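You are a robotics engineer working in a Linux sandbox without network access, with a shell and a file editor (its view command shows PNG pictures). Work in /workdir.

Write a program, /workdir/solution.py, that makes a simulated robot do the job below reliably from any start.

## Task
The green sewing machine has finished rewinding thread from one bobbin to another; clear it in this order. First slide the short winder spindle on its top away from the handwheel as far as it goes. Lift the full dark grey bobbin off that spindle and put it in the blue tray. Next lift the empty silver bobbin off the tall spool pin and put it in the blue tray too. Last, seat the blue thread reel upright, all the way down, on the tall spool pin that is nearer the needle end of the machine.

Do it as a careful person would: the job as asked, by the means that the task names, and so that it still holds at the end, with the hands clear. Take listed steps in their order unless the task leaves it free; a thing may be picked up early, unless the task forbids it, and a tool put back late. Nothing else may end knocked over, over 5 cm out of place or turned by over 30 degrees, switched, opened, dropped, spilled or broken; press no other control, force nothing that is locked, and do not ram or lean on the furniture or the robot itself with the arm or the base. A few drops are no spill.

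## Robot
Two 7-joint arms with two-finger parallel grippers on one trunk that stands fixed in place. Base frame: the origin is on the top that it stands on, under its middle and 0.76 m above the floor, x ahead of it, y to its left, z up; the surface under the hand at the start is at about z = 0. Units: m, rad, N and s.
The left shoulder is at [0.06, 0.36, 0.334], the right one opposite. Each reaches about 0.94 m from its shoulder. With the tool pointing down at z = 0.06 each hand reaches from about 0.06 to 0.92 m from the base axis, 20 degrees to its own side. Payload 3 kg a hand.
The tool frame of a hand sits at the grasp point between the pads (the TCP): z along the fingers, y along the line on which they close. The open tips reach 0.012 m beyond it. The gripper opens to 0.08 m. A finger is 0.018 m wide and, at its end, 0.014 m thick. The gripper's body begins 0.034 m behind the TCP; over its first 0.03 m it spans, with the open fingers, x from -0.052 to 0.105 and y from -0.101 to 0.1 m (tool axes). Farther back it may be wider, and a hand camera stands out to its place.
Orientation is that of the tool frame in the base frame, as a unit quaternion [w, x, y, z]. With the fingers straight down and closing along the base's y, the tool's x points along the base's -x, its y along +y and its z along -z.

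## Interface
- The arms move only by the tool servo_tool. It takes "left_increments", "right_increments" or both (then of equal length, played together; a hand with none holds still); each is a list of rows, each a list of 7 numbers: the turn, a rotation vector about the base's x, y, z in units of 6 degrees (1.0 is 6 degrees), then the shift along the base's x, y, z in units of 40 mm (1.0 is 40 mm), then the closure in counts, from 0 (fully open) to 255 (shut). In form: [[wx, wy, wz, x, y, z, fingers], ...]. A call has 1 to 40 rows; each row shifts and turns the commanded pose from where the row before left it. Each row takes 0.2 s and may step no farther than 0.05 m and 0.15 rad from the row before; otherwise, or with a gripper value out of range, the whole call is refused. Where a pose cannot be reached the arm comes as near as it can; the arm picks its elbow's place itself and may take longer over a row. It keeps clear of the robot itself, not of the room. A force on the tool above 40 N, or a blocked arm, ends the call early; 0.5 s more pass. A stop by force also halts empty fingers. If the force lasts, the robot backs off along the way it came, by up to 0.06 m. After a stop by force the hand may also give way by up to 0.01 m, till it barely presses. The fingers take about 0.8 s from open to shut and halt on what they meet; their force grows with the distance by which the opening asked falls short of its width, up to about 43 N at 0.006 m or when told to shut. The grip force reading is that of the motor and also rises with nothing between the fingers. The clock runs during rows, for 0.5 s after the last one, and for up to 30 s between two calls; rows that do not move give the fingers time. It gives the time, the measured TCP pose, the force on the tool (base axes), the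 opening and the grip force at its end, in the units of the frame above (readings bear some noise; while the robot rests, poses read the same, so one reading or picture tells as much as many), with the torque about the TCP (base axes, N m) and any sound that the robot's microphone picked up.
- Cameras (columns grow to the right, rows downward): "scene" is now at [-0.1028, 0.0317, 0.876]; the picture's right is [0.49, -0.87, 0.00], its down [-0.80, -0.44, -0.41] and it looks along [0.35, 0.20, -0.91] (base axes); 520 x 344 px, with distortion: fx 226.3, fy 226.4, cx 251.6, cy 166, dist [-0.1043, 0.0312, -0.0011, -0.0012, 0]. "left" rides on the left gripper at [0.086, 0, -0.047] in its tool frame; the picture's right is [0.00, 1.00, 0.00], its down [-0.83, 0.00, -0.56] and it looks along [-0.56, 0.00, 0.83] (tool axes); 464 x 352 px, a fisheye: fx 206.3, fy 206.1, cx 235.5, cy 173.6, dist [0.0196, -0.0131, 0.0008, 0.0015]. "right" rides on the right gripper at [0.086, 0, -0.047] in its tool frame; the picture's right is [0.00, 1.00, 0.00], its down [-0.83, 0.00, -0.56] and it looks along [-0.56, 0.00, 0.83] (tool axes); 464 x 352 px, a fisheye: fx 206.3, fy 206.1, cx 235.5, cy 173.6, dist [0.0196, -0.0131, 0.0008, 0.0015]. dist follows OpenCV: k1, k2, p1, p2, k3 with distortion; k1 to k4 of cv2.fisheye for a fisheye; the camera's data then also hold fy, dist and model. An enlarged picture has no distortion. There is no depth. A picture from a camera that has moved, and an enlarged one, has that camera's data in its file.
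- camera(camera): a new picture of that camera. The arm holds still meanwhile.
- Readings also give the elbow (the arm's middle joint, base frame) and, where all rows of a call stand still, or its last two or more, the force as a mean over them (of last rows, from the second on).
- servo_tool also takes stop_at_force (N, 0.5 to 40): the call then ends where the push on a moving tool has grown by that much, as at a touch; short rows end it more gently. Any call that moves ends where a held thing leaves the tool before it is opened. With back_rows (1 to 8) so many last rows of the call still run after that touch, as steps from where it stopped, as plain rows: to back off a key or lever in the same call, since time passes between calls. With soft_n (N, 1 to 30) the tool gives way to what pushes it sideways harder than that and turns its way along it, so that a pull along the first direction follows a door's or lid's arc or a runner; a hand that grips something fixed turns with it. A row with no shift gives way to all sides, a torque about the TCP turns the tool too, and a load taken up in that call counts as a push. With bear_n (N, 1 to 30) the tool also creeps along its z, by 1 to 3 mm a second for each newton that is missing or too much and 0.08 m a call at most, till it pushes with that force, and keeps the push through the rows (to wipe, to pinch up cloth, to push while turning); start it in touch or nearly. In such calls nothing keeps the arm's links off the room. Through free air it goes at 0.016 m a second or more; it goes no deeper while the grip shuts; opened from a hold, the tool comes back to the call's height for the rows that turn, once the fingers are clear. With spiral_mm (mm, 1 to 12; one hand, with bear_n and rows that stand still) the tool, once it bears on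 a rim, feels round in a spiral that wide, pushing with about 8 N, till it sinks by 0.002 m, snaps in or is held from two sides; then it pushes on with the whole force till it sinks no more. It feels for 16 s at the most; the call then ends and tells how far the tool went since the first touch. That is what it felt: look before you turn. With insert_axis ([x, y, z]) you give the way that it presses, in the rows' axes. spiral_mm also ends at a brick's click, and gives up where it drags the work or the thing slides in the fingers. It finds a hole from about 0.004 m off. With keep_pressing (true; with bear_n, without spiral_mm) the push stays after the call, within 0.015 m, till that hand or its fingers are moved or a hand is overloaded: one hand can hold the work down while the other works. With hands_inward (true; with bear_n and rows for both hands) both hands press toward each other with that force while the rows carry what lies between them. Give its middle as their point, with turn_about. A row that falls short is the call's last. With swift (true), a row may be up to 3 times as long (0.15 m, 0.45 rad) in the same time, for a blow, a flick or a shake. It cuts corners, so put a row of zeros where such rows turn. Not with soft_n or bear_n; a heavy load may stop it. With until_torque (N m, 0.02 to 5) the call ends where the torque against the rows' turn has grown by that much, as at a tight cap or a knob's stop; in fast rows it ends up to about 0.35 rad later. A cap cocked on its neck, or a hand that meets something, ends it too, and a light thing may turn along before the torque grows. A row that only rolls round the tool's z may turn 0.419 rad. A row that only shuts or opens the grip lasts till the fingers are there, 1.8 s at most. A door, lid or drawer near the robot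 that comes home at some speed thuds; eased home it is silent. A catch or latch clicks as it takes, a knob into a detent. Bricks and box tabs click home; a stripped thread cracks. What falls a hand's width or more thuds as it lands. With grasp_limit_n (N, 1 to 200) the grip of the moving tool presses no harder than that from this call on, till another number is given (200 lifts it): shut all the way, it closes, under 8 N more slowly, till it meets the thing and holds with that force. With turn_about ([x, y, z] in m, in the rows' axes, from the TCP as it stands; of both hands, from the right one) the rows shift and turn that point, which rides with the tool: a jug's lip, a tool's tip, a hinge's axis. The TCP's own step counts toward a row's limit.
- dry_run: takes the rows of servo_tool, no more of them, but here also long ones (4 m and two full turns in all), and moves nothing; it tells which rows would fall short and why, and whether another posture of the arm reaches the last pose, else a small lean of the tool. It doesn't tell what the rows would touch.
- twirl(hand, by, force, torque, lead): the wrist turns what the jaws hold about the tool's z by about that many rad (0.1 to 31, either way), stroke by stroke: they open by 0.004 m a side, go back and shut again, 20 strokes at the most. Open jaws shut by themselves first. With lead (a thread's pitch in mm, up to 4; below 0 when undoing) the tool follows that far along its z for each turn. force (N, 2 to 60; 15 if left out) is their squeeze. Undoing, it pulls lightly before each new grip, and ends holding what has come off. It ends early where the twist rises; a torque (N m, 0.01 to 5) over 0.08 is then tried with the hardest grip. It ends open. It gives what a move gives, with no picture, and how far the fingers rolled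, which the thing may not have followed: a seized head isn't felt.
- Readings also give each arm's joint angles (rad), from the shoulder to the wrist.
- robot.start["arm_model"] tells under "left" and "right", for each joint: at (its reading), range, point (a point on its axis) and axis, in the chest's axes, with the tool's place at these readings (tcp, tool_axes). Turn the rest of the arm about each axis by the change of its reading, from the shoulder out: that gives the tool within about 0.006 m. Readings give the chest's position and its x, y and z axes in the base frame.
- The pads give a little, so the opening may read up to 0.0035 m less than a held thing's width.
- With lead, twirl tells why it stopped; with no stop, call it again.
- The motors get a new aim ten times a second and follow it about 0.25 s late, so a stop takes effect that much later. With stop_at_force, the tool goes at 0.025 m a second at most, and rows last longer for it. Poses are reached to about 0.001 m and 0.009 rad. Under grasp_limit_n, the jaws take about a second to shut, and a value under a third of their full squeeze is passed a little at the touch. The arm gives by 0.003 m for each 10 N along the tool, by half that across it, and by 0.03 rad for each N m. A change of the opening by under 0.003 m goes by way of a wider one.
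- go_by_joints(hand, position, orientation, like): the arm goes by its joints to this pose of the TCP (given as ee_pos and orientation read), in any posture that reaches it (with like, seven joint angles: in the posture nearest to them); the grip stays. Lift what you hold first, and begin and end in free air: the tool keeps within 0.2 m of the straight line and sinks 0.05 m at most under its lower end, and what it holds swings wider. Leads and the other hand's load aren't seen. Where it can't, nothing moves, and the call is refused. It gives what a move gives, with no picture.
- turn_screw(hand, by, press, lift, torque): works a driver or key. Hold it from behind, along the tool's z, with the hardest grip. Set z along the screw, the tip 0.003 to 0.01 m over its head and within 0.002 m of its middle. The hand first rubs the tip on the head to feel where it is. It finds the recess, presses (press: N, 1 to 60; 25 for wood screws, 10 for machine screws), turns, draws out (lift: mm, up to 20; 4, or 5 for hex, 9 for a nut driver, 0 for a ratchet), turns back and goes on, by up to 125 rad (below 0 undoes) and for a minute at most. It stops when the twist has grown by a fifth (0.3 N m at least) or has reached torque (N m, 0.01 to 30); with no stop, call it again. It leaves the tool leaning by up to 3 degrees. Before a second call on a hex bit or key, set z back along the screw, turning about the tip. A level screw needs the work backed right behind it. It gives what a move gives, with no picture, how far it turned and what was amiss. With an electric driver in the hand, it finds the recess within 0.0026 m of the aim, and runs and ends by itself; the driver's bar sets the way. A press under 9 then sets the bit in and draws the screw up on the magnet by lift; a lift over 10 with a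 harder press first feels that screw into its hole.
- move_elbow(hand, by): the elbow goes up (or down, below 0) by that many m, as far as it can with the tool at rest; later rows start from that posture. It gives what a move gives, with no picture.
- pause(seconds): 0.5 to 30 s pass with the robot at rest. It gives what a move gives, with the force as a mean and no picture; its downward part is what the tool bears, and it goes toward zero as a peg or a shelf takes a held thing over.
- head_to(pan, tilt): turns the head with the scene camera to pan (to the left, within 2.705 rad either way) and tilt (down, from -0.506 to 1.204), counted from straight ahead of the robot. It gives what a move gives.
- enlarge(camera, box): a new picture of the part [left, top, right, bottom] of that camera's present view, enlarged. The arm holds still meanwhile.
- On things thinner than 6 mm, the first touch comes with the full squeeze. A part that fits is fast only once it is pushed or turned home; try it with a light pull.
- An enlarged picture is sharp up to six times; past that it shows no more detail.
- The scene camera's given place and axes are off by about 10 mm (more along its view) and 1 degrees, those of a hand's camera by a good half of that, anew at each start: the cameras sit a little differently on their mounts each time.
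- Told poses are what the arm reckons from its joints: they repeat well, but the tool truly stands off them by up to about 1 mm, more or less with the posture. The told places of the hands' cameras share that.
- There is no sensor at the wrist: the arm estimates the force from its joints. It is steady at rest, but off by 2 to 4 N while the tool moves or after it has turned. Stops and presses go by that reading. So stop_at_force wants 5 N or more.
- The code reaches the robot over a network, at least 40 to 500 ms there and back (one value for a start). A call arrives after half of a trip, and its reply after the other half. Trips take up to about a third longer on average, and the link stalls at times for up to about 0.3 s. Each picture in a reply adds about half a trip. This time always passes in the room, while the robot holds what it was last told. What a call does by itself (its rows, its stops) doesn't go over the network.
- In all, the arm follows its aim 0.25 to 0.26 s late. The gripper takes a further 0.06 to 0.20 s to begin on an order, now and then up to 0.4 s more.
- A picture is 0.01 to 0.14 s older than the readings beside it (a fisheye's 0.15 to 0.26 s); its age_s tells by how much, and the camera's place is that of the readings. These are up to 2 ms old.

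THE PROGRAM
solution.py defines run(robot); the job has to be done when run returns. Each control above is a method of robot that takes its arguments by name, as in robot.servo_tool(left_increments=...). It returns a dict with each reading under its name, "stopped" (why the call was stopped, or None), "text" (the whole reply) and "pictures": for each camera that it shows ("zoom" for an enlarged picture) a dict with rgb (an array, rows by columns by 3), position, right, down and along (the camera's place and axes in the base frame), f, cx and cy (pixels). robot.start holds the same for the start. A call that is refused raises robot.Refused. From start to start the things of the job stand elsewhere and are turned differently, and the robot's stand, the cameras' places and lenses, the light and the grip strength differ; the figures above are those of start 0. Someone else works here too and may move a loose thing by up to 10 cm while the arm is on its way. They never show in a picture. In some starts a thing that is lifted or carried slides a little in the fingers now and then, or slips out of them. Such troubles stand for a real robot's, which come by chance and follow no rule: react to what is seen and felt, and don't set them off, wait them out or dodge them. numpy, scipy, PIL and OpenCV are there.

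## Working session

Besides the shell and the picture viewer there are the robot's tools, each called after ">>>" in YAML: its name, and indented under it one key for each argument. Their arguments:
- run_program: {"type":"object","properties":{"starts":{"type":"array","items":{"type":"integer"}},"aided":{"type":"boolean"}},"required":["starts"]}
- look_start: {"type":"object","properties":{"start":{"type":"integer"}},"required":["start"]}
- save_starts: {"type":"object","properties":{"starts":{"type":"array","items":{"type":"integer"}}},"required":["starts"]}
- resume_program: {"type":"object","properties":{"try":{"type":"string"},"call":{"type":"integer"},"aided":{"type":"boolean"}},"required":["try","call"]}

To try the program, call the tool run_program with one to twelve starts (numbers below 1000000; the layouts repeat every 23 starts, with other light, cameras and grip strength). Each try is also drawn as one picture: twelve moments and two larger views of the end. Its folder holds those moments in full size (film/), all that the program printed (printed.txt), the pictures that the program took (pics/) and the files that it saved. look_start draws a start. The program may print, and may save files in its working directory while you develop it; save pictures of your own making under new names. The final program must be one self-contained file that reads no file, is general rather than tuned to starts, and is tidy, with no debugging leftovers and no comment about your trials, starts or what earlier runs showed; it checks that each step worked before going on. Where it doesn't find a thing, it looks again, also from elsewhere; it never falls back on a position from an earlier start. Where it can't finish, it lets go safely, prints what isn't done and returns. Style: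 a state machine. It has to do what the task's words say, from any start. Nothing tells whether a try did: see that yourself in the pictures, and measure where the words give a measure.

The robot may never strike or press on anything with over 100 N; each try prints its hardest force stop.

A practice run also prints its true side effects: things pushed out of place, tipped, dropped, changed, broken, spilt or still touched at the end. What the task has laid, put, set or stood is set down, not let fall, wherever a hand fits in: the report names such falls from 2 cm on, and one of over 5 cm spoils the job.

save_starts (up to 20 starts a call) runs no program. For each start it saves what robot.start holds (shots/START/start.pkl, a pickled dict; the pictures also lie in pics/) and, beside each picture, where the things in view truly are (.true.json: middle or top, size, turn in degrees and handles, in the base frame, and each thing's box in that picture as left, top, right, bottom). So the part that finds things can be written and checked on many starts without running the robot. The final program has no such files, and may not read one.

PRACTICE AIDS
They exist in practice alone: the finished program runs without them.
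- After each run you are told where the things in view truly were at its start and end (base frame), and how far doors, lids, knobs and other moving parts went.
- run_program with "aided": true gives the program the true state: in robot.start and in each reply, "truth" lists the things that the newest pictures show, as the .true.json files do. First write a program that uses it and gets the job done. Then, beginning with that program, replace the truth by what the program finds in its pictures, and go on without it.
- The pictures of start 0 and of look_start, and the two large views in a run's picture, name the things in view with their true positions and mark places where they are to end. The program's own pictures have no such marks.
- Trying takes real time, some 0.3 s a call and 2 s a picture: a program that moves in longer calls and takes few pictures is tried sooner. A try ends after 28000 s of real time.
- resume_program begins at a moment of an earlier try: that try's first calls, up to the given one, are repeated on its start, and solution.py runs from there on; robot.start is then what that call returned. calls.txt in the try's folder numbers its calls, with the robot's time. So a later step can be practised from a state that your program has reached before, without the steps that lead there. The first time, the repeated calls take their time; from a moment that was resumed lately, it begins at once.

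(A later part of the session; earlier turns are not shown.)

```bash
cd /workdir && cat dev/mk.sh && wc -l src/*.py && cat src/a_head.py src/e_job.py
```

```text
#!/bin/bash
# usage: mk.sh [extra files]
cd /workdir; cat src/a_head.py src/b_plan.py src/c_robot.py src/d1_fit.py src/d2_see.py src/e_job.py "$@" > solution.py; python3 -m py_compile solution.py
  119 src/a_head.py
  296 src/b_plan.py
  267 src/c_robot.py
  148 src/d1_fit.py
  232 src/d2_see.py
  649 src/e_job.py
 1711 total
"""Clears the sewing machine after rewinding.

The winder spindle is slid to its stop, the full and the empty bobbin go into the tray, and the thread reel is
seated on the spool pin at the needle end. The job is a state machine (class Job); each state checks its result.
Lengths are in metres; a hand's attitude is given as a yaw and a lean in degrees (see attitude).
"""
from dataclasses import dataclass
from functools import cached_property

import cv2
import numpy as np
from scipy.optimize import least_squares
from scipy.spatial import cKDTree
from scipy.spatial.distance import cdist
from scipy.spatial.transform import Rotation

UP = np.array([0.0, 0.0, 1.0])

# The machine, in its own frame: the origin on the table under the spool pin at the needle end, x toward its back,
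# y from the handwheel toward the needle.
DECK_Z = 0.278
SEAT_Z = 0.279
SEAT_RADIUS = 0.011
PIN_TOP_Z = 0.343
NEEDLE_PIN = np.array([0.0, 0.0, 0.0])
WHEEL_PIN = np.array([0.006, -0.124, 0.0])
WINDER_ENGAGED = np.array([-0.028, -0.173, 0.0])
WINDER_TRAVEL = 0.011
WINDER_SEAT_Z = 0.281
MACHINE_BOXES = [
    ((-0.096, -0.218, 0.000), (0.050, -0.045, 0.066)),  # base
    ((-0.078, -0.045, 0.000), (0.032, 0.110, 0.024)),  # foot plate
    ((-0.063, -0.070, 0.000), (0.030, 0.160, 0.068)),  # free arm
    ((-0.074, -0.206, 0.000), (0.028, -0.058, 0.282)),  # pillar
    ((-0.074, -0.060, 0.185), (0.028, 0.187, 0.282)),  # upper arm
    ((-0.074, -0.008, 0.140), (0.028, 0.187, 0.200)),  # head
    ((-0.055, 0.050, 0.060), (0.060, 0.140, 0.160)),  # needle and presser foot
    ((-0.100, -0.196, 0.090), (-0.070, -0.095, 0.170)),  # lower controls
    ((-0.086, -0.140, 0.190), (-0.070, 0.120, 0.270)),  # upper controls
    ((-0.058, -0.228, 0.180), (0.018, -0.200, 0.258)),  # handwheel
    ((-0.045, 0.060, 0.270), (0.010, 0.120, 0.302)),  # thread guides
    ((0.000, -0.250, 0.000), (0.042, -0.210, 0.050)),  # plug
]

BOBBIN_RADIUS = 0.0102
BOBBIN_HEIGHT = 0.012
REEL_RADIUS = 0.0146
REEL_HEIGHT = 0.056
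REEL_FLANGE = 0.0027
REEL_THREAD_RADIUS = 0.0134
REEL_HOLE_RADIUS = 0.0034
REEL_LYING_Z = 0.0135
TRAY_HALF = np.array([0.0426, 0.06])
TRAY_FLOOR_HALF = np.array([0.036, 0.053])
TRAY_FLOOR_Z = 0.003
TRAY_RIM_Z = 0.022
TRAY_BOX = np.r_[-TRAY_HALF, 0.0], np.r_[TRAY_HALF, TRAY_RIM_Z]

GRIP_N = 35


class Setback(Exception):
    """A step did not work out; the text says what was seen or felt."""


class Refusal(Setback):
    """The robot refused a call and did not move."""


def unit(v):
    return v / np.linalg.norm(v, axis=-1, keepdims=True)


def at_height(point, z):
    return np.array([point[0], point[1], z])


def attitude(yaw, lean):
    """Tool axes with the jaws closing level. At yaw 0 they close along y and the hand leans toward +x,
    its camera uppermost."""
    angles = np.stack(np.broadcast_arrays(yaw, lean), axis=-1)
    return Rotation.from_euler("ZY", angles, degrees=True).as_matrix() @ np.diag([-1.0, 1.0, -1.0])


@dataclass
class Frame:
    """Where a thing stands on the table: an origin and a turn about z in degrees."""
    x: float
    y: float
    yaw: float

    @property
    def axes(self):
        c, s = np.cos(np.radians(self.yaw)), np.sin(np.radians(self.yaw))
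        return np.array([[c, -s, 0.0], [s, c, 0.0], [0.0, 0.0, 1.0]])

    def outward(self, points):
        return np.asarray(points) @ self.axes.T + (self.x, self.y, 0.0)

    def inward(self, points):
        return (np.asarray(points) - (self.x, self.y, 0.0)) @ self.axes


@dataclass
class Reel:
    middle: np.ndarray
    axis: np.ndarray

    @property
    def upright(self):
        return self.axis[2] > 0.7

    @property
    def yaw(self):
        return np.degrees(np.arctan2(self.axis[1], self.axis[0]))

    @property
    def foot(self):
        return self.middle - REEL_HEIGHT / 2 * self.axis


# ---------------------------------------------------------------- the job

WINDER, FULL_BOBBIN, EMPTY_BOBBIN, REEL = "winder spindle", "full bobbin", "empty bobbin", "thread reel"
STEPS = {WINDER: "slide the winder spindle to its stop", FULL_BOBBIN: "put the full bobbin in the tray",
         EMPTY_BOBBIN: "put the empty bobbin in the tray", REEL: "seat the thread reel on its spool pin"}
# Where a bobbin's foot is in the machine's frame (the winder's halfway along its slot), and the yaw to grip it with.
BOBBIN_SEATS = {FULL_BOBBIN: (WINDER_ENGAGED + (0.0, WINDER_TRAVEL / 2, WINDER_SEAT_Z), -90),
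                EMPTY_BOBBIN: (NEEDLE_PIN + SEAT_Z * UP, 0)}

HOME = {"left": np.array([-1.45, 0.2, 1.15, 1.6, -0.2, 1.6, 0.0]),
        "right": np.array([0.0, -0.3, 0.0, 1.8, 0.0, 1.6, 0.0])}
TABLE_MIDDLE, TABLE_RADIUS = np.array([0.17, 0.07, 0.0]), 0.42
VANTAGES = [(0.24, 0.12, 0.42), (0.46, 0.0, 0.42), (0.56, 0.35, 0.44), (0.22, 0.45, 0.45)]
ALL_YAWS = np.arange(-180, 180, 10)
OVERHEAD_LEAN = 34
BOBBIN_LEAN = 40
STRAY_LEANS = (0, 20, 40, 52)
BOBBIN_GRIP_Z = 0.017
BOBBIN_OPENING = 0.04
BOBBIN_LIFT = 0.08
BOBBIN_AREA_MM2 = 320
DEEP_GRIP_Z = 0.034
HIGH_GRIP_Z = 0.044
REEL_OPENING = 0.046
REEL_LIFT = 0.07
SEATING_LEANS = (15, 25, 35, 45)
FETCHING_LEANS = (-15, 0, 15, 30, 45, 60, 70)
RAISING_LEAN = -20
LYING_LEANS = (-15, 0, 15, 30, 42, 50)
LYING_GRIP_Z = REEL_LYING_Z + 0.004
STRAY_TRIES = 5
STATES_PER_STEP = 48
STATES_TO_GIVE_UP = 3


def tray_spots(tray, contents, load):
    """Ways to set a bobbin down in the tray (see choices), and a bonus for each. The fingers keep clear of the walls
    and of the contents, and places near an end are preferred, to leave room for more."""
    rim = [(BOBBIN_RADIUS * np.cos(angle), BOBBIN_RADIUS * np.sin(angle)) for angle in np.arange(0, 6.28, 0.5)]
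    fingers = [(x, side * y) for side in (-1, 1) for x in (-0.014, -0.004, 0.007) for y in (0.012, 0.02, 0.028)]
    footprint = np.array(rim + fingers + [(0.013, side * y) for side in (-1, 1) for y in (0.02, 0.031)])
    spots = np.array([(x, y) for x in np.arange(-0.02, 0.021, 0.002) for y in np.arange(-0.04, 0.041, 0.002)])
    taken = cKDTree(np.vstack([contents, (1.0, 1.0)]))
    options = []
    for yaw in ALL_YAWS:
        points = spots[:, None] + footprint @ Frame(0, 0, yaw).axes[:2, :2].T
        from_walls = (TRAY_FLOOR_HALF - np.abs(points)).min(axis=-1)
        clearance = np.minimum(from_walls, taken.query(points)[0] - 0.002).min(axis=1)
        clearance = np.where(taken.query(spots)[0] > BOBBIN_RADIUS, clearance, -0.02)
        bonus = 3 * np.minimum(clearance, 0.004) + 0.06 * np.abs(spots[:, 1])
        best = bonus.argmax()
        place = tray.outward((*spots[best], TRAY_FLOOR_Z + load.depth))
        options.append((*place, tray.yaw + yaw, load.lean, bonus[best]))
    options = np.array(options)
    options = options[options[:, 5] > options[:, 5].max() - 0.012]
    return options[:, :5], options[:, 5]


def reel_grip(reel, z, yaw, lean):
    """Where the TCP goes to grip the reel at this height and in this attitude, and the load that the hand then has.
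    A lying reel is gripped end to end or near one end. At the raising lean a quarter turn then stands it up;
    at any other it can only be laid down elsewhere."""
    def standing(lean, depth):
        return Load(REEL, REEL_RADIUS, lean, depth, slack=REEL_HEIGHT - depth + 0.014,
                    seatable=min(SEATING_LEANS) <= lean <= max(SEATING_LEANS))

    middle, ahead = at_height(reel.middle, z), Frame(0, 0, yaw).axes[:, 0]
    if reel.upright:
        return middle, standing(lean, z)
    if abs(ahead @ reel.axis) < 0.7:
        return middle, Load(REEL, REEL_HEIGHT / 2, lean, z)
    near_end = middle + (HIGH_GRIP_Z - REEL_HEIGHT / 2) * np.sign(lean * ahead @ reel.axis) * reel.axis
    return near_end, standing(lean + 90, HIGH_GRIP_Z) if lean == RAISING_LEAN else Load(REEL, REEL_RADIUS, lean, z)


class Job:
    """The state machine. A state is a method that returns the next state, or raises Setback."""

    def __init__(self, robot):
        self.link = Link(robot)
        self.left, self.right = Arm(self.link, "left"), Arm(self.link, "right")
        self.scene = Camera(self.link, "scene")
        self.machine = self.tray = self.tray_seen_by = self.tray_stock = self.reel = None
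        self.last_lifted = self.stray = None
        self.to_do, self.skipped, self.states_spent, self.stray_tries = list(STEPS), [], 0, 0

    def run(self):
        state = self.survey
        while state and self.states_spent < STATES_PER_STEP + STATES_TO_GIVE_UP:
            self.states_spent += 1
            if self.states_spent > STATES_PER_STEP:
                state = self.give_up
            try:
                state = state()
            except (Setback, ValueError, IndexError) as setback:
                print(f"{state.__name__}: {setback}")
                state = self.regroup
        for step in self.skipped + self.to_do:
            print(f"not done: {STEPS[step]}")

    @property
    def carrier(self):
        return next((arm for arm in (self.left, self.right) if arm.load), None)

    def other(self, arm):
        return self.right if arm is self.left else self.left

    def next_step(self):
        arm = self.carrier
        if arm and arm.load.name != REEL:
            return self.stow_bobbin
        if arm:
            return self.seat_reel if self.to_do == [REEL] and arm is self.left and arm.load.seatable else self.move_reel
        if not self.to_do:
            return self.withdraw
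        if self.stray is not None:
            return self.retrieve_bobbin
        return {WINDER: self.slide_winder, REEL: self.take_reel}.get(self.to_do[0], self.take_bobbin)

    def step_done(self):
        print(f"done: {STEPS[self.to_do.pop(0)]}")
        self.states_spent = self.stray_tries = 0
        return self.next_step

    def skip_step(self, reason):
        print(reason)
        self.skipped.append(self.to_do.pop(0))
        self.states_spent = self.stray_tries = 0
        self.stray = None
        return self.next_step

    # ------------------------------------------------------------ getting about

    def planner(self, arm, riding=np.empty((0, 4)), mind_reel=True):
        """A planner for what is known now. `riding` are balls that stand for the fingers and their load."""
        other = self.other(arm)
        centres, radii = other.chain.balls(other.joints[None], np.vstack([HAND_BALLS, finger_balls(0.08)]))
        return Planner(arm.chain, riding, other.chain, (centres[0], radii), self.machine, self.tray,
                       self.reel if mind_reel else None)

    def go_to_posture(self, arm, goal):
        """Rises into roomy space, and goes by the joints to the goal or above it. Tells whether a way was found."""
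        planner = self.planner(arm, arm.riding)
        (rise, start), (_, above) = planner.way_up(arm.joints), planner.way_up(goal)
        if min(np.abs(arm.joints - posture).max() for posture in (goal, above)) < 0.08:
            return True
        path = planner.path(start, above)
        if path and rise:
            arm.glide(arm.position + rise * UP, arm.axes)
        for _ in range(25):
            if path and not planner.free(arm.joints, path[0], planner.margin(arm.joints, above) - 0.005):
                path = planner.path(arm.joints, above)
            if not path:
                break
            if arm.travel(path[0]):
                path.pop(0)
                if not path:
                    return True
        return False

    def go_home(self, *arms):
        for arm in arms:
            if not self.go_to_posture(arm, HOME[arm.side]):
                raise Setback(f"no clear way home for the {arm.side} arm")

    def approach(self, arm, reaches, tries=4):
        """Brings the hand above the place of the first of the reaches that proves workable; gives it, or None."""
        tried = []
        for reach in reaches:
            if len(tried) == tries:
                break
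            if any(np.abs(reach.entry - other).max() < 0.5 for other in tried):
                continue
            tried.append(reach.entry)
            if self.go_to_posture(arm, reach.entry) and arm.can_shift(reach.place - arm.position):
                arm.glide(reach.place + reach.rise * UP, reach.axes)
                return reach
        return None

    def must_approach(self, arm, reaches):
        reach = self.approach(arm, reaches)
        if not reach:
            raise Setback(f"no clear way to the place for the {arm.side} arm")
        return reach

    def approach_with_either(self, reaches_of):
        """Approaches with the arm whose reaches have more room, or else with the other. Gives the arm and its reach,
        or None."""
        self.go_home(self.right, self.left)
        plans = [(arm, reaches_of(arm)) for arm in (self.left, self.right)]
        for arm, reaches in sorted(plans, key=lambda plan: -plan[1][0].room if plan[1] else 0.0):
            self.go_home(self.other(arm))
            if reach := self.approach(arm, reaches, 3):
                self.calibrate(arm)
                return arm, reach
        return None

    def over_machine(self, place, yaw, lean, rise):
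        """Brings the left hand `rise` above a place given in the machine's frame."""
        options = choices(self.machine.outward(place), [self.machine.yaw + yaw], [lean])
        return self.must_approach(self.left, self.planner(self.left).reaches(self.left.joints, options, rise))

    def hover(self, arm, options):
        """Brings the hand to one of the options, to look from there."""
        return self.approach(arm, self.planner(arm, arm.riding).reaches(arm.joints, options, 0.0))

    def get_clear(self):
        """Lets go of whatever isn't being carried, and raises the hands that are low."""
        for arm in (self.left, self.right):
            for _ in range(2):
                if arm.closure == 255 and not arm.load:
                    arm.open(min(arm.opening + 0.01, 0.08))
                rise = min(0.08, 0.42 - arm.position[2])
                if rise < 0.01 or not arm.can_shift(rise * UP) or not arm.shift(rise * UP, 0.005, stop_at_force=15):
                    break
                arm.load = None

    def regroup(self):
        self.get_clear()
        return self.survey

    def withdraw(self):
        self.go_home(self.right, self.left)

    def give_up(self):
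        self.get_clear()
        if self.carrier:
            self.put_on_table(self.carrier, self.free_spots(self.carrier.load.depth))
        self.withdraw()

    # ------------------------------------------------------------ looking

    def calibrate(self, arm):
        """Finds how the hand's camera really sits, from a picture of the fingers."""
        camera = arm.camera
        for opening in (0.03, 0.04, 0.02):
< truncated lines 369-498 >
...][0] for name in self.to_do[1:] if name in BOBBIN_SEATS]
        for place in bobbin_candidates(picture, middle, radius):
            if (box_distance(self.tray.inward(place), *TRAY_BOX) > 0
                    and all(np.linalg.norm(self.machine.inward(place) - seat) > BOBBIN_RADIUS for seat in later)):
                close = camera.zoom(place + BOBBIN_HEIGHT * UP, 0.03)
                foot = find_bobbin(close, place, 0.006)
                if foot is not None and shows_windows(close, foot):
                    return foot
        return None

    def bobbin_views(self):
        """Views of where a dropped bobbin may lie: on the pin's tip, on the deck, on the table."""
        self.look_for_machine()
        picture = self.left.camera.wide()
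        yield self.left.camera, picture, self.machine.outward(NEEDLE_PIN + (PIN_TOP_Z - 0.003) * UP), 0.008
        yield self.left.camera, picture, self.machine.outward(DECK_MIDDLE), 0.2
        self.go_home(self.left)
        yield from self.table_views()

    def search_bobbin(self):
        """Looks for a bobbin that is no longer on its seat."""
        if self.tray_has_gained(self.left):
            return self.step_done()
        for view in self.bobbin_views():
            self.stray = self.spot_bobbin(*view)
            if self.stray is not None:
                return self.retrieve_bobbin
        return self.skip_step(f"the {self.to_do[0]} is not to be seen")

    def retrieve_bobbin(self):
        """Picks a stray bobbin up. If the reel is too near it, that is moved first."""
        name = self.to_do[0]
        self.stray_tries += 1
        if self.stray_tries > STRAY_TRIES:
            return self.skip_step(f"the {name} can't be picked up")
        if self.reel and length(self.reel.middle - self.stray) < 0.06:
            return self.take_reel
        for _ in range(3):
            was = self.stray
            options = choices(was + BOBBIN_GRIP_Z * UP, ALL_YAWS, STRAY_LEANS)
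            fingers, bonus = finger_balls(BOBBIN_OPENING, 0.02), 0.01 * (options[:, 4] == BOBBIN_LEAN)
            found = self.approach_with_either(
                lambda arm: self.planner(arm, fingers).reaches(arm.joints, options, BOBBIN_LIFT, bonus))
            if not found:
                raise Setback(f"no clear way to the {name}")
            arm, reach = found
            arm.open(BOBBIN_OPENING)
            self.stray = self.spot_bobbin(arm.camera, arm.camera.zoom(was, 0.06), was, 0.04)
            if self.stray is None:
                raise Setback(f"the {name} is no longer where it was")
            if length(self.stray - was) < 0.006:
                break
        if self.grip_bobbin(arm, reach, self.stray, 0.005) is None:
            raise Setback(f"the {name} is not gripped where it was seen")
        self.stray = None
        arm.lift(Load(name, BOBBIN_RADIUS, reach.lean, BOBBIN_GRIP_Z), BOBBIN_LIFT)
        return self.stow_bobbin

    def look_into_tray(self, arm):
        """Finds the tray anew from above, with the hand beside the line of sight, and notes what lies in it.
        Where the head's camera saw the tray last, the difference corrects that camera."""
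        for _ in range(3):
            was = self.tray
            options = [(*Frame(was.x, was.y, yaw).outward((0.055, 0.0, 0.15)), yaw, BOBBIN_LEAN)
                       for yaw in was.yaw + np.array([-110, -90, -70, 70, 90, 110])]
            if not self.hover(arm, np.array(options)):
                raise Setback("no clear way to above the tray")
            picture = arm.camera.wide()
            tray = find_tray(picture, (was.x, was.y), 0.25)
            if not tray:
                break
            shift = np.array([tray.x - was.x, tray.y - was.y, 0.0])
            if self.tray_seen_by is self.scene:
                self.scene.error[3:] += self.scene.place()[1] @ shift
                self.reel = self.reel and Reel(self.reel.middle + shift, self.reel.axis)
            self.tray, self.tray_seen_by = tray, arm.camera
            if np.linalg.norm(shift) < 0.02:
                self.tray_stock = tray_contents(arm.camera.zoom(tray.outward(0.01 * UP), 0.075), tray)
                return picture
        raise Setback("the tray is not where it was")

    def tray_has_gained(self, arm):
        """Whether there is a bobbin more in the tray than at the last look."""
        before = self.tray_stock
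        self.look_into_tray(arm)
        return len(self.tray_stock) > len(before) + BOBBIN_AREA_MM2 / 3

    def stow_bobbin(self):
        arm = self.carrier
        for _ in range(4):
            picture = self.look_into_tray(arm)
            self.reel = find_reel(picture, self.tray.outward(np.zeros(3)), 0.16) or self.reel
            options, bonus = tray_spots(self.tray, self.tray_stock, arm.load)
            reach = self.must_approach(arm, self.planner(arm).reaches(arm.joints, options, 0.04, bonus))
            tray = find_tray(arm.camera.wide(), reach.place, 0.1, self.tray)
            if tray and np.linalg.norm(tray.inward(reach.place) - self.tray.inward(reach.place)) < 0.004:
                break
        else:
            raise Setback("the tray does not stay in its place")
        arm.set_down(reach, 0.026)
        if not self.tray_has_gained(arm):
            raise Setback(f"the {self.to_do[0]} is not seen in the tray")
        self.go_home(self.right)
        return self.step_done()

    # ------------------------------------------------------------ the reel

    def reel_reaches(self, arm, heights, yaws, leans, least_room):
        """Ways to grip the reel. Of the heights the first is preferred, and of the yaws those square to it."""
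        reel = self.reel
        options = np.array([(*reel_grip(reel, z, yaw, lean)[0], yaw, lean)
                            for z in heights for yaw in yaws for lean in leans])
        fingers = finger_balls(reel_grip(reel, *options[0, 2:])[1].opening, 0.005 if reel.upright else 0.018)
        askew = np.abs(np.sin(2 * np.radians(options[:, 3] - reel.yaw)))
        bonus, play = (0.008 * (options[:, 2] == heights[0]), 4) if reel.upright else (-0.008 * askew, 0)
        planner = self.planner(arm, fingers, mind_reel=False)
        return planner.reaches(arm.joints, options, REEL_LIFT, bonus, play, least_room)

    def approach_reel(self):
        """Prefers the grip that leads soonest to seating the reel, unless it is cramped. Gives an arm and its reach."""
        if self.reel.upright:
            if reaches := self.reel_reaches(self.left, (DEEP_GRIP_Z, HIGH_GRIP_Z), ALL_YAWS, SEATING_LEANS, 0.01):
                self.go_home(self.right)
                if reach := self.approach(self.left, reaches, 2):
                    return self.left, reach
            grips = [((DEEP_GRIP_Z, HIGH_GRIP_Z), ALL_YAWS, FETCHING_LEANS)]
        else:
            across = self.reel.yaw + np.add.outer([0, 180], [-20, -10, 0, 10, 20]).ravel()
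            end_to_end = self.reel.yaw + np.add.outer([-90, 90], [-10, 0, 10]).ravel()
            grips = [([LYING_GRIP_Z], *grip)
                     for grip in ((across, [RAISING_LEAN]), (across, LYING_LEANS), (end_to_end, LYING_LEANS))]
        for least_room in (LEAST_ROOM, SNUG_ROOM):
            for grip in grips:
                if found := self.approach_with_either(lambda arm: self.reel_reaches(arm, *grip, least_room)):
                    return found
        raise Setback("no clear way to the reel")

    def look_at_reel(self, arm, radius):
        """The reel as the hand sees it, if it is within `radius` of where it was."""
        was = self.reel
        picture = arm.camera.zoom(was.middle + 0.01 * UP, radius + 0.04)
        return find_reel(picture, was.middle, radius, expect_lying=not was.upright)

    def look_round_for_reel(self, arm):
        """Looks round where the reel was. As a finger may hide it, the second look is from higher up with them shut."""
        middle, opening = self.reel.middle, arm.opening
        reel = self.spot_reel(arm.camera, arm.camera.wide(), middle, 0.15)
        if not reel:
            arm.open(0.004)
            arm.glide(arm.position + self.planner(arm, arm.riding).way_up(arm.joints)[0] * UP, arm.axes)
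            reel = self.spot_reel(arm.camera, arm.camera.wide(), middle, 0.15)
            arm.open(opening)
        return reel

    def take_reel(self):
        self.go_home(self.right, self.left)
        self.reel = next((reel for view in self.table_views() if (reel := self.spot_reel(*view))), None)
        if not self.reel:
            raise Setback("the reel is not to be seen")
        for _ in range(4):
            arm, reach = self.approach_reel()
            was, grip = self.reel, (reach.place[2], reach.yaw, reach.lean)
            arm.open(reel_grip(was, *grip)[1].opening)
            self.reel = self.look_at_reel(arm, 0.028) or self.look_round_for_reel(arm)
            if not self.reel:
                raise Setback("the reel is no longer where it was")
            if length(self.reel.middle - was.middle) < 0.008 and abs(self.reel.axis @ was.axis) > 0.99:
                return self.grip_reel(arm, grip, reach.axes)
        raise Setback("the reel does not stay in its place")

    def grip_reel(self, arm, grip, axes):
        """From above the reel, takes a closer look, grips it and lifts it."""
        above = (REEL_HEIGHT + 0.023 - grip[0] if self.reel.upright else 0.04) * UP
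        arm.glide(reel_grip(self.reel, *grip)[0] + above, axes)
        reel = self.look_at_reel(arm, 0.01)
        if not reel or reel.upright != self.reel.upright:
            raise Setback("the reel is no longer where it was")
        self.reel = reel
        place, load = reel_grip(reel, *grip)
        arm.glide(place + above, axes)
        if arm.move(place, axes, 0.005, stop_at_force=8) and arm.position[2] > place[2] + 0.004:
            raise Setback("the fingers met something above the reel")
        if not arm.grip(load.radius):
            raise Setback("the fingers have not closed on the reel")
        self.reel = None
        arm.lift(load, REEL_LIFT)
        return self.next_step

    def free_spots(self, z):
        """Places at this height in front of the robot, with room on the table under them."""
        spots = np.array([(x, y, z) for x in np.arange(0.12, 0.35, 0.02) for y in np.arange(-0.02, 0.25, 0.02)])
        free = box_distance(self.tray.inward(spots)[:, :2], -TRAY_HALF, TRAY_HALF) > 0.055
        for box in MACHINE_BOXES:
            free &= box_distance(self.machine.inward(spots), *box) > 0.04
        for place in (self.reel and self.reel.middle, self.stray):
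            if place is not None:
                free &= length((spots - place)[:, :2]) > 0.08
        return spots[free]

    def put_on_table(self, arm, spots):
        planner = self.planner(arm, finger_balls(arm.load.opening, 0.018))
        reach = self.must_approach(arm, planner.reaches(arm.joints, choices(spots, ALL_YAWS, [arm.load.lean]), 0.07))
        arm.set_down(reach, arm.load.opening)
        return reach.place

    def move_reel(self):
        """Puts the reel down where the left hand has room for a grip that is fit for seating it."""
        arm = self.carrier
        left = Planner(self.left.chain, finger_balls(REEL_OPENING), self.right.chain, (np.ones((1, 3)), np.zeros(1)),
                       self.machine, self.tray, None)
        options = choices(self.free_spots(DEEP_GRIP_Z), np.arange(-130, 1, 10), SEATING_LEANS)
        good = left.reaches(HOME["left"], options, REEL_LIFT)
        if not good:
            raise Setback("no place is free for the reel")
        enough = min(good[0].room, ROOMY) - 0.003
        spots = [at_height(reach.place, arm.load.depth) for reach in good if reach.room > enough]
        self.reel = Reel(at_height(self.put_on_table(arm, np.unique(spots, axis=0)), REEL_HEIGHT / 2), UP)
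        return self.next_step

    def seat_reel(self):
        """Sees the reel's foot and the pin in one pose, brings the one over the other and feels the reel down."""
        arm, load, back = self.left, self.left.load, self.machine.axes[:, 0]
        reach = self.over_machine(NEEDLE_PIN + (SEAT_Z + load.depth) * UP, 0, load.lean, 0.11)
        pin = self.machine.outward(NEEDLE_PIN)
        arm.glide(arm.position + 0.035 * back, reach.axes)
        for offset in (0.035, 0.05):
            arm.glide(at_height(pin, PIN_TOP_Z + load.depth + 0.02) + offset * back, reach.axes)
            felt = find_felt(arm.camera.close_up(at_height(pin, SEAT_Z), 0.03), pin)
            reel = find_held_reel(arm.camera.close_up(arm.position - 0.012 * UP, 0.042),
                                  arm.position + (REEL_HEIGHT - load.depth) * UP)
            if reel and felt is not None:
                break
        else:
            load.seatable = bool(reel)
            raise Setback("the reel and the pin are not both made out")
        foot = (reel.foot - arm.position) @ arm.axes
        axes = Rotation.from_rotvec(np.cross(reel.axis, UP)).as_matrix() @ arm.axes

        def foot_z():
            return (arm.position + arm.axes @ foot)[2]

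        if foot_z() < PIN_TOP_Z + 0.012:
            arm.glide(arm.position + (PIN_TOP_Z + 0.012 - foot_z()) * UP, arm.axes)
        for height in (0.012, 0.005, 0.004):
            arm.glide(at_height(felt, PIN_TOP_Z + height) - axes @ foot, axes)
        if arm.shift(-0.014 * UP, 0.001, stop_at_force=6):
            arm.servo([np.zeros(6)] * 3, bear_n=6, spiral_mm=4, insert_axis=[0, 0, -1])
        if foot_z() > PIN_TOP_Z - 0.005:
            load.seatable = False
            raise Setback("the pin has not found the reel's hole")
        for _ in range(3):
            if foot_z() > SEAT_Z + 0.002:
                arm.shift((SEAT_Z - 0.006 - foot_z()) * UP, 0.003, stop_at_force=8)
        arm.open(REEL_OPENING)
        arm.shift(0.08 * UP, 0.01)
        return self.press_reel_home

    def reel_height(self):
        pin = self.machine.outward(NEEDLE_PIN)
        return reel_height_on_pin(self.left.camera.zoom(at_height(pin, SEAT_Z + REEL_HEIGHT), 0.04), pin)

    def press_reel_home(self):
        """Sees whether the reel is all the way down on the pin, and pushes it down if it is not."""
        arm = self.left
        arm.open(REEL_OPENING)
        for tolerance in (0.003, 0.005, 0.005):
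            reach = self.over_machine(NEEDLE_PIN + (SEAT_Z + HIGH_GRIP_Z) * UP, 0, OVERHEAD_LEAN, 0.09)
            height = self.reel_height()
            if height is None:
                raise Setback("the reel is not seen on the pin")
            if height < tolerance:
                return self.step_done()
            if arm.move(reach.place + height * UP, reach.axes, 0.005, stop_at_force=10) or not arm.grip(REEL_RADIUS):
                break
            arm.shift(-(height + 0.005) * UP, 0.002, stop_at_force=12)
            arm.open(REEL_OPENING)
            arm.shift(0.08 * UP, 0.01)
        raise Setback("the reel is not all the way down")


def run(robot):
    Job(robot).run()
```

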